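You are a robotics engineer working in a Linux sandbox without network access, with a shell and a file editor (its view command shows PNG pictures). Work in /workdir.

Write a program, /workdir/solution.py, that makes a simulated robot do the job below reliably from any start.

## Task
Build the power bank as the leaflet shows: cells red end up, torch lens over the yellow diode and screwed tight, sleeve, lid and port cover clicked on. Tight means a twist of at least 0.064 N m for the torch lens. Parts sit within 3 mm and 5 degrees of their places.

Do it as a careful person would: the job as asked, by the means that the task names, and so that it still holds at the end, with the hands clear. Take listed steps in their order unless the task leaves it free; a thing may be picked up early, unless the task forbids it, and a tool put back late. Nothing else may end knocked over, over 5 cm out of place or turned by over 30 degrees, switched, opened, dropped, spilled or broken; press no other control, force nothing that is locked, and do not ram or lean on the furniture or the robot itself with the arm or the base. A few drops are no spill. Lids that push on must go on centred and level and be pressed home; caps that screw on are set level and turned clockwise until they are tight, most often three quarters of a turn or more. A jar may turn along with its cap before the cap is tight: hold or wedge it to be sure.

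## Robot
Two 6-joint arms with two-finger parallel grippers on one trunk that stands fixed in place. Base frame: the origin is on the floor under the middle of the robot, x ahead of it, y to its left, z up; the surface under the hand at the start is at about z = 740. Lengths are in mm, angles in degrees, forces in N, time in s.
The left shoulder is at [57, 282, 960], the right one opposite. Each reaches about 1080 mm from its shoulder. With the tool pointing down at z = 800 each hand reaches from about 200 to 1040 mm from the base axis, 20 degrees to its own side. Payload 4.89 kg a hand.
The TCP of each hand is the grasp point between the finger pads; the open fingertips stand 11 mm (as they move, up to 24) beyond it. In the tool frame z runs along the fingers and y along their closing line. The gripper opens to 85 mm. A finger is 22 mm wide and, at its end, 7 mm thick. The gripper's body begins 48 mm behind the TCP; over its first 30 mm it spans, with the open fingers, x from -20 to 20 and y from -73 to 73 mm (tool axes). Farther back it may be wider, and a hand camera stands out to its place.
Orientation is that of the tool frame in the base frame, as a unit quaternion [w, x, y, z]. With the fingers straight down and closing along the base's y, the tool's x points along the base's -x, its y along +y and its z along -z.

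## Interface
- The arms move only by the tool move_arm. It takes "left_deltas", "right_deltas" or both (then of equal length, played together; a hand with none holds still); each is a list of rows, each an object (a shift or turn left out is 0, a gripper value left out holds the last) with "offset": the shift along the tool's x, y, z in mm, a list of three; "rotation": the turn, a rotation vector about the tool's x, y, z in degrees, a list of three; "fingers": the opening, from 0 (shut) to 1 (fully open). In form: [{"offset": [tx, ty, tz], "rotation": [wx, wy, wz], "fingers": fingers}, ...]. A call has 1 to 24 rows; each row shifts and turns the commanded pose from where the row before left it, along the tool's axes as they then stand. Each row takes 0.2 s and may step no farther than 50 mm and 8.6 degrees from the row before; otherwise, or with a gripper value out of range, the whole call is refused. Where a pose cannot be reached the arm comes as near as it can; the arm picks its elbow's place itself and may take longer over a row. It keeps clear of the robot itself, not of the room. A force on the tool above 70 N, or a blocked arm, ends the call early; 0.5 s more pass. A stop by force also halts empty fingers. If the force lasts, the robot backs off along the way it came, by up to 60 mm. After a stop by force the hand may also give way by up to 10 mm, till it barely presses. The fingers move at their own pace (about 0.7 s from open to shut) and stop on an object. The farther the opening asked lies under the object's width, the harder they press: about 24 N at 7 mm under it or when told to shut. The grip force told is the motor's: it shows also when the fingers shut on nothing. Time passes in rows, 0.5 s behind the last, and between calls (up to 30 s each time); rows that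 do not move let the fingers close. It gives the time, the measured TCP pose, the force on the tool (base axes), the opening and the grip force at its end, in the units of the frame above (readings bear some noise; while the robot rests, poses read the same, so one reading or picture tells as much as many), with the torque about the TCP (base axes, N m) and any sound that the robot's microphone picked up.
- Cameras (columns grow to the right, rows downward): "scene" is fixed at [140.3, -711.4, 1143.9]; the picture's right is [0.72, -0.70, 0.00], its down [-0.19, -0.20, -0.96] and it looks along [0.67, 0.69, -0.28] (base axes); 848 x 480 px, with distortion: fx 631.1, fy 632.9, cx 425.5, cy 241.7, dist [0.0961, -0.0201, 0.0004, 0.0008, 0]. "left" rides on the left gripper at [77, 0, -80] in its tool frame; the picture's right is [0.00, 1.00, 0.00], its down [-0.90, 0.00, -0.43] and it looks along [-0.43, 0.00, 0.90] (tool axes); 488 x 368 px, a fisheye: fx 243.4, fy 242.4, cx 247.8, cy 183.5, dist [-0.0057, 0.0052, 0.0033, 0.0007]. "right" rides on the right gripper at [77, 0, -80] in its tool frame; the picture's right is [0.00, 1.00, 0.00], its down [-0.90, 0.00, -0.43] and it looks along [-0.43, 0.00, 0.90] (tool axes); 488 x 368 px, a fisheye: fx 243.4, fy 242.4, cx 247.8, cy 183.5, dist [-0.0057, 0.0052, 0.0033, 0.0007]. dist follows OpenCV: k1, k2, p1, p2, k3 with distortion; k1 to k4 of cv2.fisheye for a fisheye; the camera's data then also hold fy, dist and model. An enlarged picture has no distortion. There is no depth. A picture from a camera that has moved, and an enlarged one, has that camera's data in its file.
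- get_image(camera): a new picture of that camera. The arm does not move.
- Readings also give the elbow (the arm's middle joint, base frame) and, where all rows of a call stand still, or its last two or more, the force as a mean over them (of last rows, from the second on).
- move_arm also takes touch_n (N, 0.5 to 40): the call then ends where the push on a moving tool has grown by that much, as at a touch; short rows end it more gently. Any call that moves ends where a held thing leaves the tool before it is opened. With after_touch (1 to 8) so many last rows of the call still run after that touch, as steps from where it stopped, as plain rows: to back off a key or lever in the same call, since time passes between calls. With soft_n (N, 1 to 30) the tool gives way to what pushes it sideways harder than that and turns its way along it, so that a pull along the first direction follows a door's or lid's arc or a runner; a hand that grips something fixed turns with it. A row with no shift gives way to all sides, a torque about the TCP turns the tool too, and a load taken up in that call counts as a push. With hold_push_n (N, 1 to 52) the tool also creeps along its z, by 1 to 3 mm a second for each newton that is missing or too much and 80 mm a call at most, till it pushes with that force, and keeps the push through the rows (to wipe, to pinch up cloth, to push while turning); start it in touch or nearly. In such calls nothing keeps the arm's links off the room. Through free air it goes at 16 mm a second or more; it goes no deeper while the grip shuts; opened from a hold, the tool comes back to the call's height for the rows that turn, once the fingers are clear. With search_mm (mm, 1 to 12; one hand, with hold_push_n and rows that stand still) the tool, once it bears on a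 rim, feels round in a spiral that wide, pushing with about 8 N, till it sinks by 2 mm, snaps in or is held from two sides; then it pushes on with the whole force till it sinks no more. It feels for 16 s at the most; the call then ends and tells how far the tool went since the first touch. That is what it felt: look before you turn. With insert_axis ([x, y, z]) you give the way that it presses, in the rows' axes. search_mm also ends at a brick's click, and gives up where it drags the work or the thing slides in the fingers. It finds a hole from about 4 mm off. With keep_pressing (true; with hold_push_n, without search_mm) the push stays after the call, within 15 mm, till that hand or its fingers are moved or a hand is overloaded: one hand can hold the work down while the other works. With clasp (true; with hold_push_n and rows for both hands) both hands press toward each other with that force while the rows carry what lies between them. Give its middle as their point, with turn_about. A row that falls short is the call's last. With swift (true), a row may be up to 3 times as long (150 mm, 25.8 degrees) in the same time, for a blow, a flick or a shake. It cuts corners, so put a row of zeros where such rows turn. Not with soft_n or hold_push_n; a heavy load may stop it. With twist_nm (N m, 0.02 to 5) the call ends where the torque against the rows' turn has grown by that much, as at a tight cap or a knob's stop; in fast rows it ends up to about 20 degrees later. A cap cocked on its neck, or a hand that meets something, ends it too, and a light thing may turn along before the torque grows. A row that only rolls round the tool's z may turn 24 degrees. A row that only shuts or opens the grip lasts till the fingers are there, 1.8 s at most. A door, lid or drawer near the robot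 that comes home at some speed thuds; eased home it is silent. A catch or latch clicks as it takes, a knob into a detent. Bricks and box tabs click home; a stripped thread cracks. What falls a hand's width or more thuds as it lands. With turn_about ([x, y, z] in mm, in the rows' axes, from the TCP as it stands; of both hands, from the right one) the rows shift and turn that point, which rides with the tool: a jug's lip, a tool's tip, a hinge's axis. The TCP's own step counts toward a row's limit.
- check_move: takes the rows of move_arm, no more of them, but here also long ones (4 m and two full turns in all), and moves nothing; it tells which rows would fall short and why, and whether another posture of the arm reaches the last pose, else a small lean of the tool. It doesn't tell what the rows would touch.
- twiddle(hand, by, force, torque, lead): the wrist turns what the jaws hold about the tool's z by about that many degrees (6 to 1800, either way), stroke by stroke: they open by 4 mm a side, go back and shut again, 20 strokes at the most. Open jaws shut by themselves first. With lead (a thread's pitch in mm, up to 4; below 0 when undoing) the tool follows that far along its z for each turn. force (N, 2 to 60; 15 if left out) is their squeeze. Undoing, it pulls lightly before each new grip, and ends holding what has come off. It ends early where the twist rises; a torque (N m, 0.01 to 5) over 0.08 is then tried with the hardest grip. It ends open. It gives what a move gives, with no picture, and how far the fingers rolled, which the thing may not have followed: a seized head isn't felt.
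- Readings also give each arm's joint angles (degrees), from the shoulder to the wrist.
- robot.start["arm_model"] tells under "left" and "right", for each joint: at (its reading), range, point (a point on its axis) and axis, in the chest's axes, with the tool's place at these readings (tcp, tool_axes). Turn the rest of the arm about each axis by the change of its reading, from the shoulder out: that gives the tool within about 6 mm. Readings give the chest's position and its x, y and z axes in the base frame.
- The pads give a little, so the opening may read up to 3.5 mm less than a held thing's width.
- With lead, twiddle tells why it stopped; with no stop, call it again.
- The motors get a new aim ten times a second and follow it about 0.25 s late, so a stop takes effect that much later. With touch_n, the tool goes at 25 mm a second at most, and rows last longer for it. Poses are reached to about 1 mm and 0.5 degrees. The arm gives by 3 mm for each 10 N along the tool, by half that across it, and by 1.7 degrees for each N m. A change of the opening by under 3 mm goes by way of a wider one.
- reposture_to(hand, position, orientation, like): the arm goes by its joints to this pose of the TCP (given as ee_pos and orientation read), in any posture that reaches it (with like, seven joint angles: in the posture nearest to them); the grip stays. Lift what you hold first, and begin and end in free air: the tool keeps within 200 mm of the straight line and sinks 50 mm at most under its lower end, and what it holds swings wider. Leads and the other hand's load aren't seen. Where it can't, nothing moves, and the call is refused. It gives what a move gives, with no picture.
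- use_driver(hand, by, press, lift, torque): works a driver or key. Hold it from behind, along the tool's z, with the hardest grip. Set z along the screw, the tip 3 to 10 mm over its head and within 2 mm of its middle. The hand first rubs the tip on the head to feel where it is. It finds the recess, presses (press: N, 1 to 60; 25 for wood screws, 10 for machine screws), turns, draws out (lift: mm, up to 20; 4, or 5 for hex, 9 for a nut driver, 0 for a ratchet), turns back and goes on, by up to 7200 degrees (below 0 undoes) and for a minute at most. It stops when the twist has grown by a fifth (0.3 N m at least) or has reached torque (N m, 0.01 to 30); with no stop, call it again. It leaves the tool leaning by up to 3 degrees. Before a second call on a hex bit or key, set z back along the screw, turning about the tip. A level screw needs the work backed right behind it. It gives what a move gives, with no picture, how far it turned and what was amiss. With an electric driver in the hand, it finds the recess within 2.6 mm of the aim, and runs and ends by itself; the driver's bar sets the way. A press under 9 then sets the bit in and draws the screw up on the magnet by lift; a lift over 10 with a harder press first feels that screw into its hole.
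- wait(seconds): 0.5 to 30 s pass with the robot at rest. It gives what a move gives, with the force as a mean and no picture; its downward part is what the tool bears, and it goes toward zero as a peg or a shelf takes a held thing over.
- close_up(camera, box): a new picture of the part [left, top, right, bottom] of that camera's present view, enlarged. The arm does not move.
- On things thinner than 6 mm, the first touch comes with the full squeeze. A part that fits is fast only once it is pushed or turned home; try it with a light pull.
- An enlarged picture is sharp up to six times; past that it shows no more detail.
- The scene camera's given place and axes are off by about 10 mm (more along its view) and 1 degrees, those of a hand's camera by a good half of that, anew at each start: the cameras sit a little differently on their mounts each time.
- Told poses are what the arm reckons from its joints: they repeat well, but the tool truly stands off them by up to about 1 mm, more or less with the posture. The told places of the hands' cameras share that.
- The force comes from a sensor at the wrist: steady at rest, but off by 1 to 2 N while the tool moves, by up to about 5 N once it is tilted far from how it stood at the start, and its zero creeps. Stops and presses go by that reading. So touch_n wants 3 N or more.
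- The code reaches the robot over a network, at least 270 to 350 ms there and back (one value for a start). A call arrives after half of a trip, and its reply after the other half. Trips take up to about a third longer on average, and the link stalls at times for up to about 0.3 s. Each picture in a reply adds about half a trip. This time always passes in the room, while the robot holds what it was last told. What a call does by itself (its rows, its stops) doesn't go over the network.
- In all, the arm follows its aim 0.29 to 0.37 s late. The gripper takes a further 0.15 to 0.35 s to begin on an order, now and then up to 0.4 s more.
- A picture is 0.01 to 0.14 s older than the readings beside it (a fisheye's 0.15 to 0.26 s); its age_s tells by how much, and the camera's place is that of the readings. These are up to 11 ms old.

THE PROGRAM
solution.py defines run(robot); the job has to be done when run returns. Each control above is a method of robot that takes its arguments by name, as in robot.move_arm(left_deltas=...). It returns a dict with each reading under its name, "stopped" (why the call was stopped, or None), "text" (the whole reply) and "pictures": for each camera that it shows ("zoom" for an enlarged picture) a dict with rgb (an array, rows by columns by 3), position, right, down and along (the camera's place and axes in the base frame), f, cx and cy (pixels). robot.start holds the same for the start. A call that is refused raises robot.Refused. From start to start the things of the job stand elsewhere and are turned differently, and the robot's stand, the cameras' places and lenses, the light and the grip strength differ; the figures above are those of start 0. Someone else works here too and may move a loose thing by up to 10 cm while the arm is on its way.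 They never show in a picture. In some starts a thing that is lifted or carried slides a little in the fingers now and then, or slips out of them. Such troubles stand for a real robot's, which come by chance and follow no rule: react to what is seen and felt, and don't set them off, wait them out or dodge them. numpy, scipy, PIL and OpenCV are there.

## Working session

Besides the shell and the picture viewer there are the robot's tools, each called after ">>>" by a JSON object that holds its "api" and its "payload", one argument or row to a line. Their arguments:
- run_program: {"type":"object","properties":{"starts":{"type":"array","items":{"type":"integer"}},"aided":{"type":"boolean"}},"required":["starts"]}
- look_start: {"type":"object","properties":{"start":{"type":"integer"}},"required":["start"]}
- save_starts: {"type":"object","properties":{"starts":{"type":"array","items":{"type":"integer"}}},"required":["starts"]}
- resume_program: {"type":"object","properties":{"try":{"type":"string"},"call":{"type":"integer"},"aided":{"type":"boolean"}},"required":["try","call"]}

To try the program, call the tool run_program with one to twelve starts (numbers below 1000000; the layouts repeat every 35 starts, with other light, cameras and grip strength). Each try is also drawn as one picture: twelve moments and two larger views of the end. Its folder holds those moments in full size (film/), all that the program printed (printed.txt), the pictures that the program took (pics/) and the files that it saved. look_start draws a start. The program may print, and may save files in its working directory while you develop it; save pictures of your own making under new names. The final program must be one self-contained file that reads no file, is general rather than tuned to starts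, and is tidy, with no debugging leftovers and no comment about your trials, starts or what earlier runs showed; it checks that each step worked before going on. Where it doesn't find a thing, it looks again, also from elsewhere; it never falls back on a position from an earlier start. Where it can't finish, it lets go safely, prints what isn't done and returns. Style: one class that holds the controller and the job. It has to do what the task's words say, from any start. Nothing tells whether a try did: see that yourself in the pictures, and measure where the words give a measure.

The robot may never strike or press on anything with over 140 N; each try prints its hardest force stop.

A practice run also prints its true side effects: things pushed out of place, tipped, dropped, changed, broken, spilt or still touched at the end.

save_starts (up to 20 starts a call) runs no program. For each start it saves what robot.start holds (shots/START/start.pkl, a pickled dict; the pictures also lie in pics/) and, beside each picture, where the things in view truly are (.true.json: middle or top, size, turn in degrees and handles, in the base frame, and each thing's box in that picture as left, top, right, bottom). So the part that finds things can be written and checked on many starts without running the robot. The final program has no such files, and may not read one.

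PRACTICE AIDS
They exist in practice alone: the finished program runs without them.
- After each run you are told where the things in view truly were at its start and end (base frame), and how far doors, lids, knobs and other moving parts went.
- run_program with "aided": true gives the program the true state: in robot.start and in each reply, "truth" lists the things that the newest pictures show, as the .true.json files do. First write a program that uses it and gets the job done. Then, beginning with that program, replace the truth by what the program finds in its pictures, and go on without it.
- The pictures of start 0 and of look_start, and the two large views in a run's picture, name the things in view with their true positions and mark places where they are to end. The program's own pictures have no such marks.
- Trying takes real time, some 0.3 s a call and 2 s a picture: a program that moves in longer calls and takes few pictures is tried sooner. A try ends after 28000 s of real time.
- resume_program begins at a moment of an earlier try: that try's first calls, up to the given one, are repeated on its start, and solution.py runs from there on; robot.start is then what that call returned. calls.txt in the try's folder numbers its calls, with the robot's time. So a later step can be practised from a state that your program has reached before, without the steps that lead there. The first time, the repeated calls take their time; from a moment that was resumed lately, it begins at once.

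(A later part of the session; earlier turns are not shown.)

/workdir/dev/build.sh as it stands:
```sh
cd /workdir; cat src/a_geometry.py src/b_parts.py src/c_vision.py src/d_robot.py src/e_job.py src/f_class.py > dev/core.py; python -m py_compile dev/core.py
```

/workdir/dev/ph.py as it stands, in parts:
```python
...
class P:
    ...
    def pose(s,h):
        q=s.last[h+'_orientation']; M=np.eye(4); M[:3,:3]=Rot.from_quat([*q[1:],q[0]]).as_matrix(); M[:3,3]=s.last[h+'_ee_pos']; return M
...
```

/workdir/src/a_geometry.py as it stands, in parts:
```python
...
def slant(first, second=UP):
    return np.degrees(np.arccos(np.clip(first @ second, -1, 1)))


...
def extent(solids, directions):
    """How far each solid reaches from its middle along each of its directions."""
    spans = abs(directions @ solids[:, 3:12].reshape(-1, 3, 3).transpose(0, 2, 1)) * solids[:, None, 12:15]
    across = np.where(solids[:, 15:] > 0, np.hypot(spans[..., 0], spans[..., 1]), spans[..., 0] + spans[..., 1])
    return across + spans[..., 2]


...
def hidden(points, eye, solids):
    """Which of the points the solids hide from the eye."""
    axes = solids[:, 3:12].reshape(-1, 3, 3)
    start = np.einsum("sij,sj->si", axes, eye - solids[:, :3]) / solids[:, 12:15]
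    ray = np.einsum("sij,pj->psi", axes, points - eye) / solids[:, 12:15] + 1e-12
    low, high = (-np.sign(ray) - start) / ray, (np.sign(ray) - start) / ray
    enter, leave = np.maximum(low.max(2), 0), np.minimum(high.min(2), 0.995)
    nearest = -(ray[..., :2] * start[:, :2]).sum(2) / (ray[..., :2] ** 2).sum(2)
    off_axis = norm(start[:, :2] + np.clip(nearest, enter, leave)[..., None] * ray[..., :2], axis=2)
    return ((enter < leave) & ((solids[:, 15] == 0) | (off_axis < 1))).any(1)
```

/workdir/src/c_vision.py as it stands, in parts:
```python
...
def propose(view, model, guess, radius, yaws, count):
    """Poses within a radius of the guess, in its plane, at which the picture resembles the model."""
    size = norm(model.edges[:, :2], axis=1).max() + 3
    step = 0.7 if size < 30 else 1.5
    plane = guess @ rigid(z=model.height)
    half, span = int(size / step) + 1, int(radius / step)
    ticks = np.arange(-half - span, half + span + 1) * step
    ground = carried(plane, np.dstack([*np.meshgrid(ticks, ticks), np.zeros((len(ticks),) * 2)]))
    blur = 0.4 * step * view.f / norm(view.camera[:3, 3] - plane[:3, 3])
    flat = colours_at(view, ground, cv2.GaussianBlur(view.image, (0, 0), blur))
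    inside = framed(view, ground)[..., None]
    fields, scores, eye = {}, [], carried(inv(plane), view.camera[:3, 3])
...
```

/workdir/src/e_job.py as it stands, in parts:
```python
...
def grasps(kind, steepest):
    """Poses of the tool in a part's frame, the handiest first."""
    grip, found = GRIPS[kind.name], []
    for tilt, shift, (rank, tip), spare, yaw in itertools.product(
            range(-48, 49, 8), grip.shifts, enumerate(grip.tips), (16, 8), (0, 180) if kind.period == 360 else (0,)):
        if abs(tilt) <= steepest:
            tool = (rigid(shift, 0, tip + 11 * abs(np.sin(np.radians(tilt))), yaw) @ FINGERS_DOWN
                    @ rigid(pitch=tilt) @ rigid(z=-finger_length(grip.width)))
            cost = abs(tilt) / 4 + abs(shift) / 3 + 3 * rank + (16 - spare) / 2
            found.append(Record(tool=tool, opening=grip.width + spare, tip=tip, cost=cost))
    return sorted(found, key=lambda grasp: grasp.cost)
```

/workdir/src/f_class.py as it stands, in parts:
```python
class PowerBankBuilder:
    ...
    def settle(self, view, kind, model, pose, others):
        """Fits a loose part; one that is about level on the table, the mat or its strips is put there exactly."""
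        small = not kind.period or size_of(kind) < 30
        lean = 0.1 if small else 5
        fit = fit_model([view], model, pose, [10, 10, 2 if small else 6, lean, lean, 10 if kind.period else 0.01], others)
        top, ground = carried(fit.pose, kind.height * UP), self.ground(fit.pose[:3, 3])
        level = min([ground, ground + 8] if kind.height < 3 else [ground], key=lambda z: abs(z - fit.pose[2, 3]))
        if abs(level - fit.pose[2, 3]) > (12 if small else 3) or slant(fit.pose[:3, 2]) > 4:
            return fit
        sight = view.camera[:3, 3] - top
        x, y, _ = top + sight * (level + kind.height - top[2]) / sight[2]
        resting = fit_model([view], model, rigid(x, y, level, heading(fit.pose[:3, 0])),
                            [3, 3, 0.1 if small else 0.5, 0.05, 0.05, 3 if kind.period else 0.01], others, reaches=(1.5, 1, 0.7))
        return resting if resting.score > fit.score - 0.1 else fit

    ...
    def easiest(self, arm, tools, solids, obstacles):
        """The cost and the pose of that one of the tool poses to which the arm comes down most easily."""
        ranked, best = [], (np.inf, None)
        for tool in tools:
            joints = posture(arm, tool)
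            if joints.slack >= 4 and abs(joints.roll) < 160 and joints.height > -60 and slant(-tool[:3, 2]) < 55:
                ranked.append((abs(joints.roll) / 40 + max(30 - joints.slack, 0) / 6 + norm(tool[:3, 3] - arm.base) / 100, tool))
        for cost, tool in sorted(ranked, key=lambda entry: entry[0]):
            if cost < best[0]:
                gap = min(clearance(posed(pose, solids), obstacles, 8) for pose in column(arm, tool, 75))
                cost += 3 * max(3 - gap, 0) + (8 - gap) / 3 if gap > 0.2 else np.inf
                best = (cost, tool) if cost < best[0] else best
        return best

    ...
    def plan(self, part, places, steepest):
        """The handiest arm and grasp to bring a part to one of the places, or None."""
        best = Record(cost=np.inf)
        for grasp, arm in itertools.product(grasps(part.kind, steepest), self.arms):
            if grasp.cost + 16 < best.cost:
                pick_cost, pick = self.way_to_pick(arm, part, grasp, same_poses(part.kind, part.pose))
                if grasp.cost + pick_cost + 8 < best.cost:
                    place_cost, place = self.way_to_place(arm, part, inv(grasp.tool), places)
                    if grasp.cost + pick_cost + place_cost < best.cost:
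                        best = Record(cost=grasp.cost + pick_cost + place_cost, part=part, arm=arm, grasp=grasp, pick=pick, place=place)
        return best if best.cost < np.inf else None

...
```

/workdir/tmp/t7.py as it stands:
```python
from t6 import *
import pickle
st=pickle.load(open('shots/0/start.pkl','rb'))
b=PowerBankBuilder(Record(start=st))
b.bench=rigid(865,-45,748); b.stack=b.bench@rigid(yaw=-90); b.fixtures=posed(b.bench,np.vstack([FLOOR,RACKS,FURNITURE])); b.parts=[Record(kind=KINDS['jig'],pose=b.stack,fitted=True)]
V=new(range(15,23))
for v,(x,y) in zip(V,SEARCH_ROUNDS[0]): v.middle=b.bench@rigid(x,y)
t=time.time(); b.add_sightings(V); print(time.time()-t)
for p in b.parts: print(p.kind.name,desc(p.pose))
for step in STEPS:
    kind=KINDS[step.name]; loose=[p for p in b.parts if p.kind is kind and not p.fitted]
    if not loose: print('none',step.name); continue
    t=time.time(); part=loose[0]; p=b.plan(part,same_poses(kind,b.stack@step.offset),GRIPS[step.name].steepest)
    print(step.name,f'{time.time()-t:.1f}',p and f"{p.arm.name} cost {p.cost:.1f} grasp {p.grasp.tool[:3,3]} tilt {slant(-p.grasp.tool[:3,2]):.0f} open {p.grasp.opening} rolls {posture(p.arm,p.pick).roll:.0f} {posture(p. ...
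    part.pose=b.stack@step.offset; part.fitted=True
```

```bash
cd /workdir; python - <<'EOF'
s=open('src/a_geometry.py').read()
s=s.replace('''    axes = solids[:, 3:12].reshape(-1, 3, 3)
    start =''','''    around, size = np.vstack([points, eye]), extent(solids, np.eye(3)[None])
    solids = solids[((solids[:, :3] + size > around.min(0)) & (solids[:, :3] - size < around.max(0))).all(1)]
    axes = solids[:, 3:12].reshape(-1, 3, 3)
    start =''')
s=s.replace('''    ray = np.einsum("sij,pj->psi", axes, points - eye) / solids''','''    ray = ((points - eye) @ axes.reshape(-1, 3).T).reshape(len(points), len(solids), 3) / solids''')
open('src/a_geometry.py','w').write(s)
s=open('src/f_class.py').read()
s=s.replace("(12 if small else 3) or slant(fit.pose[:3, 2]) > 4","(12 if small else 5) or slant(fit.pose[:3, 2]) > 7")
s=s.replace("max(30 - joints.slack, 0) / 6","max(15 - joints.slack, 0) / 5")
s=s.replace('''                if grasp.cost + pick_cost + 8 < best.cost:
''','''                pick_cost += 2 * (not self.stack_view or self.stack_view.arm is not arm)
                if grasp.cost + pick_cost + 8 < best.cost:
''')
open('src/f_class.py','w').write(s)
s=open('src/e_job.py').read()
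s=s.replace("abs(tilt) / 4 +","abs(tilt) / 2.5 +")
open('src/e_job.py','w').write(s)
EOF
sh dev/build.sh; python -m cProfile -s tottime tmp/t7.py | grep -v "^cell \[" | head -60
```

```text
    [865.4  -44.6  748.23] yaw -90.0 tilt 0.0 [-7.8  -1.87 -3.09] [0.61 0.1  0.44] 0.99
    [864.8  -46.01 747.71] yaw -90.0 tilt 0.0 [-0.52 -2.86 -6.19] [ 0.43  0.71 -0.56] 0.97
54.948880195617676
jig [865. -45. 748.] yaw -90.0 tilt 0.0
sleeve [914.9  238.84 747.88] yaw 90.0 tilt 0.0
lid [914.29  99.28 748.73] yaw -89.8 tilt 0.0
deep holder [ 755.57 -356.08  748.68] yaw 92.9 tilt 0.0
shallow holder [634.34 -76.84 740.64] yaw 62.6 tilt 0.0
minus plate [ 761.15 -199.76  756.25] yaw 90.0 tilt 0.0
plus plate [ 842.58 -339.93  757.06] yaw 89.8 tilt 0.0
circuit board [ 926.09 -199.65  755.67] yaw -89.9 tilt 0.0
port cover [ 942.37 -370.02  747.97] yaw 16.3 tilt 0.0
torch lens [ 925.42 -300.07  748.02] yaw 0.0 tilt 0.0
minus plate 0.1 right cost 23.3 grasp [ 0.    0.   19.68] tilt 0 open 58.8 rolls 83 74
deep holder 0.0 right cost 22.1 grasp [ 0.   0.  35.7] tilt 0 open 62 rolls -81 74
cell 0.1 left cost 23.1 grasp [-3.4   0.   74.69] tilt 8 open 34 rolls -34 4
cell 0.1 right cost 21.2 grasp [ 0.   0.  73.4] tilt 0 open 34 rolls 13 -2
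cell 0.0 right cost 19.8 grasp [ 0.   0.  73.4] tilt 0 open 34 rolls 3 -1
cell 0.1 right cost 20.6 grasp [ 0.   0.  73.4] tilt 0 open 34 rolls 19 0
cell 0.2 right cost 25.6 grasp [-3.4   0.   74.69] tilt 8 open 34 rolls 15 2
cell 0.0 left cost 19.4 grasp [ 0.   0.  73.4] tilt 0 open 34 rolls -3 4
cell 0.1 left cost 20.7 grasp [ 0.   0.  73.4] tilt 0 open 34 rolls -42 6
cell 0.0 left cost 22.1 grasp [-3.4   0.   74.69] tilt 8 open 34 rolls 6 7
cell 0.1 left cost 23.6 grasp [-3.4   0.   74.69] tilt 8 open 34 rolls -44 -7
cell 0.1 left cost 22.9 grasp [-3.4   0.   74.69] tilt 8 open 34 rolls 6 -6
shallow holder 0.1 right cost 22.3 grasp [ 0.   0.  24.7] tilt 0 open 62 rolls 43 74
plus plate 0.1 right cost 23.5 grasp [ 0.    0.   19.68] tilt 0 open 58.8 rolls -86 74
circuit board 0.2 right cost 25.0 grasp [ 0.   0.  20.7] tilt 0 open 52 rolls 84 74
sleeve 0.1 left cost 28.9 grasp [-2.86  0.   75.92] tilt 8 open 68 rolls -89 -70
lid 0.2 left cost 30.0 grasp [-2.86  0.   28.42] tilt 8 open 68 rolls -80 -70
torch lens 0.0 right cost 21.4 grasp [ 0.    0.   26.93] tilt 0 open 41 rolls 1 1
port cover 0.0 right cost 22.8 grasp [ 0.   0.  28.5] tilt 0 open 28 rolls 22 -18
         6247328 function calls (6230387 primitive calls) in 58.108 seconds

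   Ordered by: internal time

   ncalls  tottime  percall  cumtime  percall filename:lineno(function)
     6520   38.468    0.006   38.468    0.006 {matchTemplate}
   104162    2.202    0.000    2.202    0.000 {method 'reduce' of 'numpy.ufunc' objects}
       88    1.955    0.022   46.468    0.528 core.py:339(propose)
    56417    1.633    0.000    1.644    0.000 core.py:45(carried)
    21911    1.564    0.000    3.191    0.000 core.py:245(pixels)
     9315    0.964    0.000    4.270    0.000 core.py:281(contrast)
    18718    0.730    0.000    0.730    0.000 {remap}
    36917    0.634    0.000    0.859    0.000 _index_tricks_impl.py:344(__getitem__)
     6729    0.514    0.000    1.758    0.000 core.py:261(facing_edges)
     3105    0.495    0.000    6.922    0.002 core.py:272(find_edges)
       67    0.410    0.006    0.410    0.006 {imdecode}
    33134    0.397    0.000    0.780    0.000 _linalg.py:557(inv)
     3105    0.350    0.000    0.943    0.000 core.py:122(hidden)
     2997    0.316    0.000    0.683    0.000 core.py:299(robust_step)
    13714    0.292    0.000    0.972    0.000 numeric.py:1556(cross)
    96780    0.280    0.000    0.419    0.000 numeric.py:1420(normalize_axis_tuple)
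      262    0.249    0.001    0.249    0.001 {GaussianBlur}
    27983    0.227    0.000    0.705    0.000 _linalg.py:2623(norm)
    48390    0.199    0.000    0.710    0.000 numeric.py:1482(moveaxis)
     9703    0.199    0.000    0.222    0.000 core.py:99(extent)
    11426    0.171    0.000    0.217    0.000 core.py:29(rigid)
   104875    0.169    0.000    0.169    0.000 {method 'astype' of 'numpy.ndarray' objects}
     6788    0.169    0.000    0.245    0.000 core.py:403(posture)
```

```bash
cd /workdir; sed -i 's/    step = 0.7 if size < 30 else 1.5/    step = (0.7 if size < 30 else 1.5) * (1.4 if radius > 100 else 1)/' src/c_vision.py; sh dev/build.sh; python tmp/t7.py | head -22
```

```text
    [865.4  -44.6  748.23] yaw -90.0 tilt 0.0 [-7.8  -1.87 -3.09] [0.61 0.1  0.44] 0.99
    [864.8  -46.01 747.71] yaw -90.0 tilt 0.0 [-0.52 -2.86 -6.19] [ 0.43  0.71 -0.56] 0.97
45.01985502243042
jig [865. -45. 748.] yaw -90.0 tilt 0.0
sleeve [914.89 238.84 747.9 ] yaw 90.0 tilt 0.0
lid [914.27  99.28 748.75] yaw -89.9 tilt 0.0
deep holder [ 755.57 -356.08  748.67] yaw 92.9 tilt 0.0
shallow holder [634.34 -76.81 740.59] yaw 62.5 tilt 0.0
minus plate [ 761.18 -199.77  756.17] yaw 90.0 tilt 0.0
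plus plate [ 842.56 -339.85  757.05] yaw 89.9 tilt 0.0
circuit board [ 926.07 -199.68  755.69] yaw -89.9 tilt 0.0
cell [744.39 170.3  748.  ] yaw 0.0 tilt 0.0
cell [744.33  86.3  748.  ] yaw -0.0 tilt 0.0
cell [744.36 128.25 748.  ] yaw 0.0 tilt 0.0
cell [804.33  86.23 748.  ] yaw -0.0 tilt 0.0
cell [804.51 128.05 748.01] yaw 0.0 tilt 0.0
cell [804.51 170.04 748.01] yaw 0.0 tilt 0.0
cell [804.23 253.99 748.  ] yaw 0.0 tilt 0.0
cell [804.06 211.91 747.99] yaw -0.0 tilt 0.0
cell [744.29 253.96 748.  ] yaw 0.0 tilt 0.0
cell [744.1  212.02 748.  ] yaw 0.0 tilt 0.0
port cover [ 942.39 -370.05  747.97] yaw 16.3 tilt 0.0
```

>>> {"api": "run_program", "payload": {
  "starts": [0],
  "aided": true
}}

```text
start 0: the program ran to its end; ended at 658 s after 298 calls; force stops 0; side effects: none; picture: runs/025_start0/film.png
truly, at the start (base frame, mm): minus plate middle [760.0, -200.0, 757.0], turned -90.0 degrees; deep cell holder middle [755.0, -356.0, 763.0], turned -87.0 degrees; battery cell middle [745.0, 255.0, 780.0], turned -90.0 degrees; battery cell middle [745.0, 213.0, 780.0], turned -43.0 degrees; battery cell middle [745.0, 171.0, 780.0], turned 4.0 degrees; battery cell middle [745.0, 129.0, 780.0], turned 51.0 degrees; battery cell middle [745.0, 87.0, 780.0], turned 98.0 degrees; battery cell middle [805.0, 255.0, 780.0], turned 145.0 degrees; battery cell middle [805.0, 213.0, 780.0], turned -168.0 degrees; battery cell middle [805.0, 171.0, 780.0], turned -121.0 degrees; battery cell middle [805.0, 129.0, 780.0], turned -74.0 degrees; battery cell middle [805.0, 87.0, 780.0], turned -27.0 degrees; shallow cell holder middle [634.0, -77.0, 750.0], turned 63.0 degrees; plus plate middle [842.0, -340.0, 757.0], turned -90.0 degrees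; circuit board middle [925.0, -200.0, 760.0], turned -90.0 degrees; case sleeve middle [915.0, 240.0, 785.0], turned -90.0 degrees
truly, at the end (base frame, mm): minus plate middle [865.0, -46.0, 753.0], turned -90.0 degrees; deep cell holder middle [864.0, -46.0, 769.0], turned 90.0 degrees; battery cell middle [745.0, 255.0, 780.0], turned -90.0 degrees; battery cell middle [853.0, -46.0, 786.0], turned -10.0 degrees; battery cell middle [853.0, -3.0, 786.0], turned -22.0 degrees; battery cell middle [875.0, -67.0, 786.0], turned 31.0 degrees; battery cell middle [875.0, -24.0, 786.0], turned 75.0 degrees; battery cell middle [854.0, -67.0, 786.0], turned 118.0 degrees; battery cell middle [853.0, -24.0, 786.0], turned -138.0 degrees; battery cell middle [875.0, -89.0, 786.0], turned -157.0 degrees; battery cell middle [875.0, -46.0, 786.0], turned -112.0 degrees; battery cell middle [875.0, -3.0, 786.0], turned -61.0 degrees; shallow cell holder middle [634.0, -77.0, 750.0], turned 63.0 degrees; plus plate middle [842.0, -340.0, 757.0], turned -90.0 degrees; circuit board middle [925.0, -200.0, 760.0], turned -90.0 degrees; case sleeve middle [915.0, 240.0, 785.0], turned -90.0 degrees
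Trying again: the deep holder was not seen in its place.
Trying again: the deep holder was not seen in its place.
Trying again: the deep holder was not seen in its place.
Trying again: the deep holder was not seen in its place.
Trying again: the deep holder was not seen in its place.
Trying again: the deep holder was not seen in its place.
Trying again: the deep holder was not seen in its place.
Trying again: the deep holder was not seen in its place.
Trying again: the deep holder was not seen in its place.
Trying again: the deep holder was not seen in its place.
Stopped: the cell could not be fitted. Not done: cell, shallow holder, plus plate, circuit board, sleeve, lid, torch lens, port cover.
calls 298 pics 82 real s 1076 cpu 53
```

```bash
cd /workdir; sed -n '/mount left/,$p' runs/025_start0/log.txt | cut -c1-220 | sed -n 1,135p
```

```text
    mount left [-0.41 -2.64 -6.14] [ 0.46  0.72 -0.6 ] bench [864.81 -45.83 748.  ] yaw -0.0 tilt 0.0
    ===== STEP 0 minus plate at call 33 real 124
34 t82 r survey>grip n1 at [459.2, -398.9, 1020.3] F [-0.6, -0.8, -0.6] Tz 0.0 w 85.1  
35 t87 l visit>travel>travel n20 at [459.8, 399.4, 1019.6] F [-0.2, -0.4, 0.1] Tz 0.0 w 85.1  
36 t90 r survey>visit>travel n9 at [624.0, -343.4, 973.2] F [-0.1, -0.9, -0.4] Tz 0.0 w 85.1  
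37 pic#15 right survey>visit>look
38 t91 r survey>grip n1 at [624.0, -343.4, 973.3] F [-0.6, -1.0, -0.3] Tz 0.0 w 85.1  
39 t94 r survey>visit>travel n10 at [833.9, -341.5, 972.8] F [-0.8, -0.1, -0.5] Tz -0.02 w 85.1  
40 pic#16 right survey>visit>look
41 t96 r survey>grip n1 at [833.9, -341.5, 972.8] F [-0.5, -0.2, -0.4] Tz -0.03 w 85.1  
42 t100 r survey>visit>travel n11 at [628.3, -169.0, 973.3] F [0.0, -0.7, -0.5] Tz -0.02 w 85.1  
43 pic#17 right survey>visit>look
44 t101 r survey>grip n1 at [628.4, -169.0, 973.3] F [-0.4, -0.8, -0.1] Tz -0.02 w 85.1  
45 t104 r survey>visit>travel n10 at [836.7, -163.7, 972.2] F [-0.5, -0.3, -1.6] Tz -0.02 w 85.1  
46 pic#18 right survey>visit>look
47 t106 l survey>grip n1 at [459.0, 399.7, 1019.9] F [0.1, -0.2, 0.4] Tz 0.01 w 85.1  
48 t111 r visit>travel>travel n16 at [460.2, -399.2, 1020.7] F [-0.2, -0.2, -0.7] Tz -0.02 w 85.1  
49 t114 l survey>visit>travel n14 at [632.1, 73.4, 974.2] F [0.3, 0.1, 0.2] Tz 0.01 w 85.1  
50 pic#19 left survey>visit>look
51 t116 l survey>grip n1 at [632.0, 73.5, 974.2] F [0.0, 0.3, 0.2] Tz -0.01 w 85.1  
52 t119 l survey>visit>travel n10 at [837.5, 67.9, 974.1] F [-0.1, 0.2, 0.0] Tz 0.01 w 85.1  
53 pic#20 left survey>visit>look
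54 t121 l survey>grip n1 at [837.5, 67.9, 974.1] F [-0.2, 0.3, 0.2] Tz -0.01 w 85.1  
55 t125 l survey>visit>travel n12 at [626.0, 250.5, 974.2] F [0.9, -0.1, -0.1] Tz 0.0 w 85.1  
56 pic#21 left survey>visit>look
57 t126 l survey>grip n1 at [626.1, 250.4, 974.2] F [0.8, 0.3, 0.2] Tz -0.01 w 85.1  
58 t130 l survey>visit>travel n10 at [834.7, 246.4, 973.6] F [-0.3, 0.2, 0.0] Tz -0.01 w 85.1  
59 pic#22 left survey>visit>look
    found sleeve [914.87 239.19 747.91] yaw 90.0 tilt 0.0
    found lid [914.54  99.35 748.79] yaw -89.8 tilt 0.0
    found deep holder [ 755.25 -355.98  748.81] yaw 92.9 tilt 0.0
    found shallow holder [634.38 -77.21 740.63] yaw 62.5 tilt 0.0
    found minus plate [ 761.23 -200.18  756.23] yaw 90.0 tilt 0.0
    found plus plate [ 842.16 -339.99  757.08] yaw 90.0 tilt 0.0
    found circuit board [ 925.93 -200.18  755.7 ] yaw -89.8 tilt 0.0
    found cell [744.32 128.32 748.  ] yaw -0.0 tilt 0.0
    found cell [744.42  86.42 748.  ] yaw -0.0 tilt 0.0
    found cell [744.35 170.39 748.  ] yaw -0.0 tilt 0.0
    found cell [804.29  86.38 748.  ] yaw -0.0 tilt 0.0
    found cell [804.83 128.15 748.01] yaw -0.0 tilt 0.0
    found cell [804.81 170.11 748.01] yaw -0.0 tilt 0.0
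    found cell [744.08 254.08 748.  ] yaw -0.0 tilt 0.0
    found cell [804.05 254.13 747.99] yaw -0.0 tilt 0.0
    found cell [803.95 212.06 748.  ] yaw -0.0 tilt 0.0
    found cell [744.17 212.22 748.  ] yaw -0.0 tilt 0.0
    found port cover [ 942.11 -369.97  747.98] yaw 16.3 tilt 0.0
    found torch lens [ 925.19 -299.95  748.  ] yaw -0.0 tilt 0.0
    attempt at call 59
    plan minus plate [ 761.23 -200.18  756.23] yaw 90.0 tilt 0.0 0.1s right cost 23.3 grasp [ 0.    0.   19.68] tilt 0 open 58.8 rolls 83 74
60 t162 r sight_stack>grip n1 at [460.3, -399.2, 1020.7] F [-0.4, 0.0, -0.7] Tz -0.02 w 70.1  
61 t166 l sight_stack>travel>travel n15 at [459.8, 399.8, 1019.6] F [0.5, 0.1, 0.2] Tz -0.01 w 85.1  
62 t171 r sight_stack>travel n19 at [864.9, -45.5, 845.8] F [0.5, -0.8, 0.3] Tz -0.01 w 70.1  
63 pic#23 right sight_stack>look
    measure jig [865.51 -44.48 748.22] yaw -90.0 tilt 0.0 d [-1.36  0.7   0.22] [-0.   -0.04  0.02] sc 1.00 
64 t173 r pick>grip n1 at [864.9, -45.6, 845.9] F [0.3, -0.9, 0.3] Tz -0.01 w 59.2  
65 t176 r pick>travel n10 at [761.4, -200.3, 849.7] F [0.0, -0.1, -0.3] Tz -0.02 w 59.2  
66 pic#24 right pick>look
    detect minus plate ['[ 760.67 -199.79  756.64] yaw 90.0 tilt 0.0 sc 1.00'] | mid [ 760.7 -199.8  757.6] true [760.0, -200.0, 757.0] -90.0 0
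67 t178 r pick n2 at [761.4, -200.3, 849.7] F [0.0, -0.4, -0.4] Tz -0.03 w 59.2  
68 t182 r pick>lower n15 at [760.8, -200.2, 775.5] F [-0.3, -0.2, -0.4] Tz -0.02 w 59.2  
69 t185 r pick>grip n1 at [760.8, -200.3, 775.8] F [-0.6, -0.1, -0.2] Tz -0.03 w 42.9  
70 t188 r travel n13 at [866.0, -44.7, 851.8] F [-0.2, -0.1, -0.8] Tz -0.02 w 42.9  
71 pic#25 right insert>measure_hold>look
    measure minus plate [866.04 -43.79 832.65] yaw 90.0 tilt 0.3 d [ 0.91 -0.04  0.53] [-0.24 -0.09  0.  ] sc 1.00 | mid [866.  -43.8 833.7] true [866.0, -44.0, 833.0] -90.0 1
72 t192 r insert n8 at [866.0, -46.0, 784.5] F [-0.4, 0.1, 0.3] Tz -0.02 w 42.9  
73 t194 r insert>tare n3 at [866.1, -46.1, 784.6] F [-0.4, 0.1, -0.1] Tz -0.01 w 42.9  
74 t195 r insert>lower n2 at [865.9, -45.8, 782.0] F [0.0, 0.4, -0.1] Tz 0.0 w 42.9  
75 t197 r let_go>grip n1 at [865.8, -45.8, 782.0] F [-0.2, 0.3, 0.3] Tz -0.01 w 54.7  
76 t198 r let_go n3 at [866.2, -45.7, 811.6] F [-0.6, -0.1, -0.5] Tz -0.03 w 54.7  
77 t200 r grip n1 at [866.2, -45.7, 811.4] F [-0.4, -0.2, -0.6] Tz -0.04 w 70.1  
78 t202 r confirm>travel n7 at [865.7, -45.7, 846.6] F [0.0, -0.2, -0.8] Tz -0.04 w 70.1  
79 pic#26 right confirm>look
    measure minus plate [865.83 -45.81 753.62] yaw 90.0 tilt 0.3 d [-1.34 -0.32  1.62] [ 0.21  0.19 -0.02] sc 1.00 | mid [865.8 -45.8 754.6] true [865.0, -46.0, 753.0] -90.0 0
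    ===== STEP 1 deep holder at call 79 real 328
    attempt at call 79
    plan deep holder [ 755.25 -355.98  748.81] yaw 92.9 tilt 0.0 0.0s right cost 20.1 grasp [ 0.   0.  35.7] tilt 0 open 62 rolls -81 74
    measure jig [865.3  -44.73 748.12] yaw -90.0 tilt 0.1 d [ 0.25 -0.21  0.12] [ 0.06 -0.09  0.01] sc 1.00 
80 t205 r pick>grip n1 at [865.7, -45.7, 846.7] F [0.3, 0.0, -0.9] Tz -0.03 w 62.1  
81 t211 r pick>travel n24 at [760.0, -342.3, 849.6] F [-0.3, -0.3, -1.1] Tz -0.01 w 62.1  
82 t212 r pick>travel n4 at [755.5, -355.6, 849.6] F [-0.2, -0.4, -0.8] Tz -0.03 w 62.1  
83 pic#27 right pick>look
    detect deep holder ['[ 755.5  -355.65  748.72] yaw 93.0 tilt 0.0 sc 0.87'] | mid [ 755.5 -355.6  763.7] true [755.0, -356.0, 763.0] -87.0 0
84 t215 r pick n2 at [755.5, -355.6, 849.5] F [-0.1, -0.9, -0.9] Tz -0.03 w 62.1  
85 t219 r pick>lower n15 at [755.6, -355.9, 785.2] F [0.0, -0.7, 0.0] Tz -0.01 w 62.1  
86 t221 r pick>grip n1 at [755.5, -355.8, 785.3] F [-0.3, -0.5, -0.8] Tz -0.02 w 45.4  
87 t227 r travel n24 at [845.1, -98.4, 865.1] F [0.0, -0.3, -1.5] Tz -0.01 w 45.4  
88 t229 r travel n7 at [864.5, -44.1, 865.1] F [0.2, -0.7, -1.2] Tz -0.03 w 45.4  
89 pic#28 right insert>measure_hold>look
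    measure deep holder [864.65 -44.26 828.52] yaw 89.9 tilt 0.5 d [ 0.15 -0.05 -0.88] [-0.07 -0.06 -0.02] sc 0.89 | mid [864.6 -44.1 843.5] true [864.0, -45.0, 843.0] 90.0 1
90 t233 r insert n8 at [864.7, -44.9, 796.9] F [0.5, -0.8, -0.3] Tz -0.02 w 45.4  
91 t234 r insert>tare n3 at [864.7, -44.9, 797.0] F [0.1, -0.4, -0.7] Tz -0.02 w 45.4  
92 t237 r insert>lower n7 at [865.0, -44.5, 791.3] F [0.4, -0.3, 0.3] Tz -0.04 w 45.4 TOUCH 
93 t238 r insert>lower n4 at [865.0, -44.6, 791.0] F [0.9, 0.7, 2.0] Tz -0.02 w 45.4  
94 t241 r insert>lower>ease n5 at [865.1, -44.5, 791.3] F [-0.3, 0.2, 0.1] Tz -0.02 w 45.4  
95 t242 r let_go>grip n1 at [864.7, -44.8, 791.1] F [-0.2, -0.2, -0.8] Tz -0.02 w 57.9  
96 t244 r let_go n3 at [864.5, -44.8, 821.0] F [0.5, -0.4, -0.4] Tz -0.04 w 57.9  
97 t246 r grip n1 at [864.5, -44.8, 821.0] F [0.3, -0.2, -0.2] Tz -0.04 w 70.1  
98 t248 r confirm>travel n6 at [864.7, -44.9, 856.0] F [-0.5, 0.0, -0.6] Tz -0.02 w 70.1  
99 pic#29 right confirm>look
    measure deep holder [865.06 -45.33 754.75] yaw 90.4 tilt 0.6 d [-0.6   0.25  0.75] [-0.56  0.04  0.38] sc 0.87 | mid [864.9 -45.3 769.7] true [864.0, -45.0, 769.0] 90.0 0
    ===== STEP 2 cell at call 99 real 407
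    attempt at call 99
    plan cell [804.29  86.38 748.  ] yaw -0.0 tilt 0.0 0.1s right cost 22.1 grasp [-3.4   0.   74.69] tilt 8 open 34 rolls 20 -4
100 t250 r sight_stack>grip n1 at [864.7, -44.9, 856.0] F [-0.9, -0.1, -0.9] Tz -0.03 w 70.1  
101 t254 r sight_stack>travel n15 at [872.4, -2.7, 888.7] F [-0.3, -0.5, -0.5] Tz -0.02 w 70.1  
102 pic#30 right sight_stack>look
    measure deep holder [864.19 -44.9  754.78] yaw -89.6 tilt 0.2 d [ 0.18 -1.11  0.78] [-0.2  -0.06  0.34] sc 0.96 | mid [864.2 -44.9 769.8] true [864.0, -45.0, 769.0] 90.0 0
103 t256 r pick>grip n1 at [872.4, -2.8, 888.7] F [-0.3, -0.5, -0.9] Tz -0.02 w 33.9  
104 t259 r pick>travel n8 at [801.8, 83.9, 854.6] F [0.0, -0.5, -1.3] Tz -0.03 w 33.9  
105 pic#31 right pick>look
    detect cell ['[805.25  87.37 748.03] yaw -0.0 tilt 0.0 sc 0.84'] | mid [805.2  87.4 780.5] true [805.0, 87.0, 780.0] -27.0 0
106 t261 r pick n2 at [803.0, 85.4, 854.6] F [-0.9, -0.2, -0.5] Tz -0.03 w 33.9  
107 t264 r pick>lower n8 at [802.5, 84.5, 822.8] F [-0.3, 0.3, -1.1] Tz -0.03 w 33.9  
108 t265 r pick>grip n1 at [802.6, 84.5, 822.8] F [-0.1, -0.1, -0.7] Tz -0.03 w 17.9  
109 t269 r travel n12 at [871.1, -3.0, 904.9] F [-0.7, -0.8, -0.5] Tz -0.01 w 17.9  
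110 pic#32 right insert>measure_hold>look
    measure cell [875.52  -1.59 831.14] yaw 15.3 tilt 1.3 d [1.14 0.4  0.92] [ 0.3  -1.24 -0.  ] sc 0.84 | mid [874.8  -1.9 863.6] true [875.0, -2.0, 863.0] -57.0 0
111 t271 r insert n6 at [871.6, -2.8, 862.1] F [-0.3, 0.1, -0.7] Tz -0.04 w 17.9  
112 t273 r insert>tare n3 at [871.7, -2.8, 862.1] F [-0.3, 0.6, -0.6] Tz -0.04 w 17.9  
113 t276 r insert>lower n11 at [871.6, -3.5, 846.3] F [-0.5, 0.0, -0.2] Tz -0.02 w 17.9  
114 t278 r let_go>grip n1 at [871.6, -3.5, 846.3] F [-0.9, -0.6, -0.3] Tz -0.01 w 30.1  
115 t280 r let_go n3 at [871.6, -2.9, 876.6] F [-0.4, -0.2, -1.1] Tz -0.04 w 30.1  
116 t281 r grip n1 at [871.6, -2.8, 876.5] F [-0.3, -0.3, -1.9] Tz -0.04 w 70.1  
117 t284 r confirm>travel n5 at [871.4, -3.2, 911.3] F [-1.4, -1.0, -1.9] Tz -0.03 w 70.1  
118 pic#33 right confirm>look
    measure cell [874.6   -2.34 754.22] yaw 15.4 tilt 0.0 d [-0.11 -0.29  0.22] [-0.01 -0.01 -0.  ] sc 0.91 | mid [874.6  -2.3 786.7] true [875.0, -3.0, 786.0] -61.0 0
    ===== STEP 3 cell at call 118 real 461
    attempt at call 118
    plan cell [744.42  86.42 748.  ] yaw -0.0 tilt 0.0 0.0s right cost 18.6 grasp [ 0.   0.  73.4] tilt 0 open 34 rolls 18 -2
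    measure deep holder [864.2  -45.27 754.58] yaw -89.8 tilt 0.2 d [0.37 0.   0.58] [-0.14 -0.07 -0.19] sc 0.91 | mid [864.2 -45.3 769.6] true [864.0, -46.0, 769.0] 90.0 0
119 t286 r pick>grip n1 at [871.4, -3.2, 911.3] F [-1.5, -1.3, -1.5] Tz -0.03 w 33.9  
120 t289 r pick>travel n9 at [744.1, 86.7, 853.5] F [0.3, -0.3, 0.6] Tz -0.01 w 33.9  
121 pic#34 right pick>look
    detect cell ['[745.23  87.48 748.03] yaw -0.0 tilt 0.0 sc 0.84'] | mid [745.2  87.5 780.5] true [745.0, 87.0, 780.0] 98.0 0
122 t291 r pick n2 at [745.2, 87.1, 853.4] F [0.0, -1.1, -0.2] Tz -0.03 w 33.9  
```

```bash
cd /workdir; grep -E "STEP|measure|detect|TROUBLE|plan" runs/025_start0/log.txt | cut -c1-200 | sed -n 30,130p
```

```text
    plan cell [804.29  86.38 748.  ] yaw -0.0 tilt 0.0 0.1s right cost 22.1 grasp [-3.4   0.   74.69] tilt 8 open 34 rolls 20 -4
    measure deep holder [864.19 -44.9  754.78] yaw -89.6 tilt 0.2 d [ 0.18 -1.11  0.78] [-0.2  -0.06  0.34] sc 0.96 | mid [864.2 -44.9 769.8] true [864.0, -45.0, 769.0] 90.0 0
    detect cell ['[805.25  87.37 748.03] yaw -0.0 tilt 0.0 sc 0.84'] | mid [805.2  87.4 780.5] true [805.0, 87.0, 780.0] -27.0 0
110 pic#32 right insert>measure_hold>look
    measure cell [875.52  -1.59 831.14] yaw 15.3 tilt 1.3 d [1.14 0.4  0.92] [ 0.3  -1.24 -0.  ] sc 0.84 | mid [874.8  -1.9 863.6] true [875.0, -2.0, 863.0] -57.0 0
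    measure cell [874.6   -2.34 754.22] yaw 15.4 tilt 0.0 d [-0.11 -0.29  0.22] [-0.01 -0.01 -0.  ] sc 0.91 | mid [874.6  -2.3 786.7] true [875.0, -3.0, 786.0] -61.0 0
    ===== STEP 3 cell at call 118 real 461
    plan cell [744.42  86.42 748.  ] yaw -0.0 tilt 0.0 0.0s right cost 18.6 grasp [ 0.   0.  73.4] tilt 0 open 34 rolls 18 -2
    measure deep holder [864.2  -45.27 754.58] yaw -89.8 tilt 0.2 d [0.37 0.   0.58] [-0.14 -0.07 -0.19] sc 0.91 | mid [864.2 -45.3 769.6] true [864.0, -46.0, 769.0] 90.0 0
    detect cell ['[745.23  87.48 748.03] yaw -0.0 tilt 0.0 sc 0.84'] | mid [745.2  87.5 780.5] true [745.0, 87.0, 780.0] 98.0 0
126 pic#35 right insert>measure_hold>look
    measure cell [869.99 -25.88 835.09] yaw 15.2 tilt 0.8 d [ 0.02 -0.12  1.19] [-0.43 -0.81 -0.  ] sc 0.81 | mid [869.6 -25.8 867.6] true [870.0, -26.0, 866.0] 68.0 0
    measure cell [874.56 -24.1  754.29] yaw 15.2 tilt 0.0 d [-0.34 -0.17  0.29] [ 0.04 -0.   -0.  ] sc 1.00 | mid [874.6 -24.1 786.8] true [875.0, -24.0, 786.0] 75.0 0
    ===== STEP 4 cell at call 134 real 520
    plan cell [804.83 128.15 748.01] yaw -0.0 tilt 0.0 0.0s right cost 22.0 grasp [-3.4   0.   74.69] tilt 8 open 34 rolls 18 -1
    measure deep holder [863.95 -45.57 754.61] yaw -89.8 tilt 0.1 d [ 0.29 -0.25  0.61] [-0.09  0.03  0.08] sc 0.84 | mid [864.  -45.6 769.6] true [864.0, -46.0, 769.0] 90.0 0
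    detect cell ['[805.08 129.25 748.03] yaw -0.0 tilt 0.0 sc 0.84'] | mid [805.1 129.2 780.5] true [805.0, 129.0, 780.0] -74.0 0
142 pic#38 right insert>measure_hold>look
    measure cell [874.84 -45.51 834.66] yaw 15.2 tilt 1.8 d [0.81 0.17 0.83] [ 0.27 -1.44  0.  ] sc 0.84 | mid [873.9 -45.9 867.1] true [874.0, -46.0, 866.0] -104.0 0
    measure cell [874.43 -45.38 754.37] yaw 15.2 tilt 0.0 d [-0.18  0.2   0.37] [ 0.01 -0.01  0.  ] sc 0.88 | mid [874.4 -45.4 786.9] true [875.0, -46.0, 786.0] -112.0 0
    ===== STEP 5 cell at call 150 real 579
    plan cell [744.32 128.32 748.  ] yaw -0.0 tilt 0.0 0.0s right cost 18.2 grasp [ 0.   0.  73.4] tilt 0 open 34 rolls 15 1
    measure deep holder [863.99 -45.48 754.74] yaw -89.9 tilt 0.1 d [-0.09  0.04  0.74] [-0.14  0.02 -0.11] sc 0.82 | mid [864.  -45.5 769.7] true [864.0, -46.0, 769.0] 90.0 0
    detect cell ['[744.04 127.79 751.03] yaw -0.0 tilt 0.0 sc 0.97'] | mid [744.  127.8 783.5] true [745.0, 129.0, 780.0] 51.0 0
158 pic#41 right insert>measure_hold>look
    measure cell [876.32 -66.21 833.73] yaw 15.4 tilt 1.7 d [ 1.47  0.02 -0.47] [ 0.25 -1.61 -0.  ] sc 0.88 | mid [875.4 -66.4 866.2] true [876.0, -66.0, 864.0] 22.0 0
    measure cell [874.56 -66.61 754.42] yaw 15.1 tilt 0.0 d [-0.12  0.28  0.42] [-0.   -0.01 -0.  ] sc 0.88 | mid [874.5 -66.6 786.9] true [875.0, -67.0, 786.0] 31.0 0
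    ===== STEP 6 cell at call 166 real 635
    plan cell [804.81 170.11 748.01] yaw -0.0 tilt 0.0 0.1s right cost 23.5 grasp [-3.4   0.   74.69] tilt 8 open 34 rolls 15 2
    measure deep holder None  | mid [864.  -45.5 769. ] true [864.0, -46.0, 769.0] 90.0 0
    measure deep holder [864.4  -45.51 754.52] yaw -89.9 tilt 0.2 d [0.03 0.4  0.52] [-0.12  0.14 -0.04] sc 0.82 | mid [864.4 -45.5 769.5] true [864.0, -46.0, 769.0] 90.0 0
    detect cell ['[804.88 171.52 748.03] yaw -0.0 tilt 0.0 sc 0.84'] | mid [804.9 171.5 780.5] true [805.0, 171.0, 780.0] -121.0 0
176 pic#45 right insert>measure_hold>look
    measure cell [875.64 -88.8  834.92] yaw 15.0 tilt 1.7 d [ 0.13 -0.24  0.4 ] [-0.67 -1.33  0.  ] sc 0.84 | mid [874.7 -88.6 867.4] true [875.0, -89.0, 866.0] -151.0 1
    measure cell [874.95 -88.26 754.3 ] yaw 15.1 tilt 0.0 d [-0.2   0.08  0.3 ] [ 0.05 -0.01 -0.  ] sc 0.88 | mid [874.9 -88.3 786.8] true [875.0, -89.0, 786.0] -157.0 0
    ===== STEP 7 cell at call 184 real 696
    plan cell [744.35 170.39 748.  ] yaw -0.0 tilt 0.0 0.0s right cost 18.6 grasp [ 0.   0.  73.4] tilt 0 open 34 rolls 13 -4
    measure deep holder [864.37 -45.47 754.52] yaw -89.8 tilt 0.2 d [-0.04 -0.02  0.52] [-0.19  0.09  0.07] sc 0.75 | mid [864.4 -45.5 769.5] true [864.0, -46.0, 769.0] 90.0 0
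    detect cell ['[744.88 171.4  748.03] yaw -0.0 tilt 0.0 sc 0.84'] | mid [744.9 171.4 780.5] true [745.0, 171.0, 780.0] 4.0 0
192 pic#48 right insert>measure_hold>look
    measure cell [854.29  -2.65 835.12] yaw 15.3 tilt 1.1 d [0.88 0.03 1.42] [ 0.05 -1.19  0.  ] sc 0.81 | mid [853.7  -2.9 867.6] true [854.0, -3.0, 866.0] -26.0 0
    measure cell [853.12  -2.49 754.34] yaw 15.2 tilt 0.0 d [-0.36  0.31  0.34] [-0.01 -0.01 -0.  ] sc 0.94 | mid [853.1  -2.5 786.8] true [853.0, -3.0, 786.0] -22.0 0
    ===== STEP 8 cell at call 200 real 745
    plan cell [803.95 212.06 748.  ] yaw -0.0 tilt 0.0 0.0s left cost 21.2 grasp [ 0.   0.  73.4] tilt 0 open 34 rolls -39 6
    measure deep holder None  | mid [864.4 -45.5 769. ] true [864.0, -46.0, 769.0] 90.0 0
    measure deep holder [863.9  -46.33 753.99] yaw -89.7 tilt 0.2 d [ 0.87 -0.48 -0.01] [-0.19  0.08  0.17] sc 0.76 | mid [864.  -46.4 769. ] true [864.0, -46.0, 769.0] 90.0 0
    detect cell ['[804.55 212.12 748.02] yaw -0.0 tilt 0.0 sc 0.88'] | mid [804.6 212.1 780.5] true [805.0, 213.0, 780.0] -168.0 0
214 pic#53 left insert>measure_hold>look
    measure cell [844.17 -22.39 835.36] yaw -14.8 tilt 0.9 d [-0.14  0.12  0.86] [ 0.19 -0.86  0.  ] sc 0.84 | mid [843.7 -22.3 867.9] true [844.0, -21.0, 867.0] -138.0 0
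    measure cell [852.54 -24.97 754.37] yaw -14.7 tilt 0.0 d [-0.53 -0.11  0.37] [-0.03 -0.01 -0.  ] sc 1.00 | mid [852.5 -24.9 786.9] true [853.0, -24.0, 786.0] -138.0 0
    ===== STEP 9 cell at call 222 real 823
    plan cell [744.17 212.22 748.  ] yaw -0.0 tilt 0.0 0.0s left cost 21.1 grasp [-3.4   0.   74.69] tilt 8 open 34 rolls -41 8
    measure deep holder None  | mid [863.9 -46.3 769. ] true [864.0, -46.0, 769.0] 90.0 0
    measure deep holder None  | mid [863.9 -46.3 769. ] true [864.0, -46.0, 769.0] 90.0 0
    measure deep holder None  | mid [863.9 -46.3 769. ] true [864.0, -46.0, 769.0] 90.0 0
    TROUBLE the deep holder was not seen in its place
    plan cell [744.17 212.22 748.  ] yaw -0.0 tilt 0.0 0.0s left cost 21.1 grasp [-3.4   0.   74.69] tilt 8 open 34 rolls -41 8
    measure deep holder None  | mid [863.9 -46.3 769. ] true [864.0, -46.0, 769.0] 90.0 0
    measure deep holder None  | mid [863.9 -46.3 769. ] true [864.0, -46.0, 769.0] 90.0 0
    measure deep holder None  | mid [863.9 -46.3 769. ] true [864.0, -46.0, 769.0] 90.0 0
    TROUBLE the deep holder was not seen in its place
    plan cell [744.17 212.22 748.  ] yaw -0.0 tilt 0.0 0.0s left cost 21.1 grasp [-3.4   0.   74.69] tilt 8 open 34 rolls -41 8
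    measure deep holder None  | mid [863.9 -46.3 769. ] true [864.0, -46.0, 769.0] 90.0 0
    measure deep holder [863.74 -46.57 753.99] yaw -89.4 tilt 0.1 d [ 0.23 -0.16 -0.01] [-0.06  0.04  0.27] sc 0.77 | mid [863.8 -46.6 769. ] true [864.0, -46.0, 769.0] 90.0 0
    detect cell ['[744.56 212.32 748.03] yaw -0.0 tilt 0.0 sc 0.91'] | mid [744.6 212.3 780.5] true [745.0, 213.0, 780.0] -43.0 0
240 pic#61 left insert>measure_hold>look
    measure cell [853.13 -46.62 834.17] yaw -14.4 tilt 1.3 d [0.43 0.14 0.35] [ 0.2  -1.21 -0.  ] sc 0.88 | mid [852.4 -46.5 866.7] true [853.0, -46.0, 866.0] -12.0 0
    measure cell [852.26 -46.52 754.41] yaw -14.4 tilt 0.0 d [-0.8  -0.04  0.41] [ 0.   -0.01  0.  ] sc 1.00 | mid [852.3 -46.5 786.9] true [853.0, -46.0, 786.0] -10.0 0
    ===== STEP 10 cell at call 248 real 903
    plan cell [804.05 254.13 747.99] yaw -0.0 tilt 0.0 0.0s left cost 20.5 grasp [-3.4   0.   74.69] tilt 8 open 34 rolls 3 -6
    measure deep holder [862.91 -46.05 754.36] yaw -89.1 tilt 0.1 d [-0.52 -0.82  0.36] [0.04 0.12 0.27] sc 0.77 | mid [862.9 -46.1 769.4] true [864.0, -46.0, 769.0] 90.0 0
    detect cell ['[804.2  254.37 748.02] yaw -0.0 tilt 0.0 sc 0.88'] | mid [804.2 254.4 780.5] true [805.0, 255.0, 780.0] 145.0 0
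256 pic#64 left insert>measure_hold>look
    measure cell [854.2  -67.98 834.47] yaw -28.8 tilt 1.2 d [ 1.52 -0.12  0.76] [-0.01 -1.1  -0.  ] sc 0.88 | mid [853.6 -67.6 867. ] true [854.0, -67.0, 866.0] 116.0 0
    measure cell [853.03 -67.68 754.36] yaw -29.1 tilt 0.1 d [0.46 0.18 0.36] [-0.07 -0.01 -0.  ] sc 0.97 | mid [853.  -67.6 786.9] true [854.0, -67.0, 786.0] 118.0 0
    ===== STEP 11 cell at call 264 real 957
    plan cell [744.08 254.08 748.  ] yaw -0.0 tilt 0.0 0.0s left cost 20.0 grasp [-3.4   0.   74.69] tilt 8 open 34 rolls 3 -5
    measure deep holder None  | mid [862.9 -46.1 769. ] true [864.0, -46.0, 769.0] 90.0 0
    measure deep holder None  | mid [862.9 -46.1 769. ] true [864.0, -46.0, 769.0] 90.0 0
    measure deep holder None  | mid [862.9 -46.1 769. ] true [864.0, -46.0, 769.0] 90.0 0
    TROUBLE the deep holder was not seen in its place
    plan cell [744.08 254.08 748.  ] yaw -0.0 tilt 0.0 0.0s left cost 20.0 grasp [-3.4   0.   74.69] tilt 8 open 34 rolls 3 -5
    measure deep holder None  | mid [862.9 -46.1 769. ] true [864.0, -46.0, 769.0] 90.0 0
    measure deep holder None  | mid [862.9 -46.1 769. ] true [864.0, -46.0, 769.0] 90.0 0
    measure deep holder None  | mid [862.9 -46.1 769. ] true [864.0, -46.0, 769.0] 90.0 0
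    TROUBLE the deep holder was not seen in its place
    plan cell [744.08 254.08 748.  ] yaw -0.0 tilt 0.0 0.0s left cost 20.0 grasp [-3.4   0.   74.69] tilt 8 open 34 rolls 3 -5
    measure deep holder None  | mid [862.9 -46.1 769. ] true [864.0, -46.0, 769.0] 90.0 0
    measure deep holder None  | mid [862.9 -46.1 769. ] true [864.0, -46.0, 769.0] 90.0 0
    measure deep holder None  | mid [862.9 -46.1 769. ] true [864.0, -46.0, 769.0] 90.0 0
    TROUBLE the deep holder was not seen in its place
    plan cell [744.08 254.08 748.  ] yaw -0.0 tilt 0.0 0.0s left cost 20.0 grasp [-3.4   0.   74.69] tilt 8 open 34 rolls 3 -5
    measure deep holder None  | mid [862.9 -46.1 769. ] true [864.0, -46.0, 769.0] 90.0 0
    measure deep holder None  | mid [862.9 -46.1 769. ] true [864.0, -46.0, 769.0] 90.0 0
    measure deep holder None  | mid [862.9 -46.1 769. ] true [864.0, -46.0, 769.0] 90.0 0
    TROUBLE the deep holder was not seen in its place
    plan cell [744.08 254.08 748.  ] yaw -0.0 tilt 0.0 0.0s left cost 20.0 grasp [-3.4   0.   74.69] tilt 8 open 34 rolls 3 -5
    measure deep holder None  | mid [862.9 -46.1 769. ] true [864.0, -46.0, 769.0] 90.0 0
    measure deep holder None  | mid [862.9 -46.1 769. ] true [864.0, -46.0, 769.0] 90.0 0
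    measure deep holder None  | mid [862.9 -46.1 769. ] true [864.0, -46.0, 769.0] 90.0 0
    TROUBLE the deep holder was not seen in its place
```

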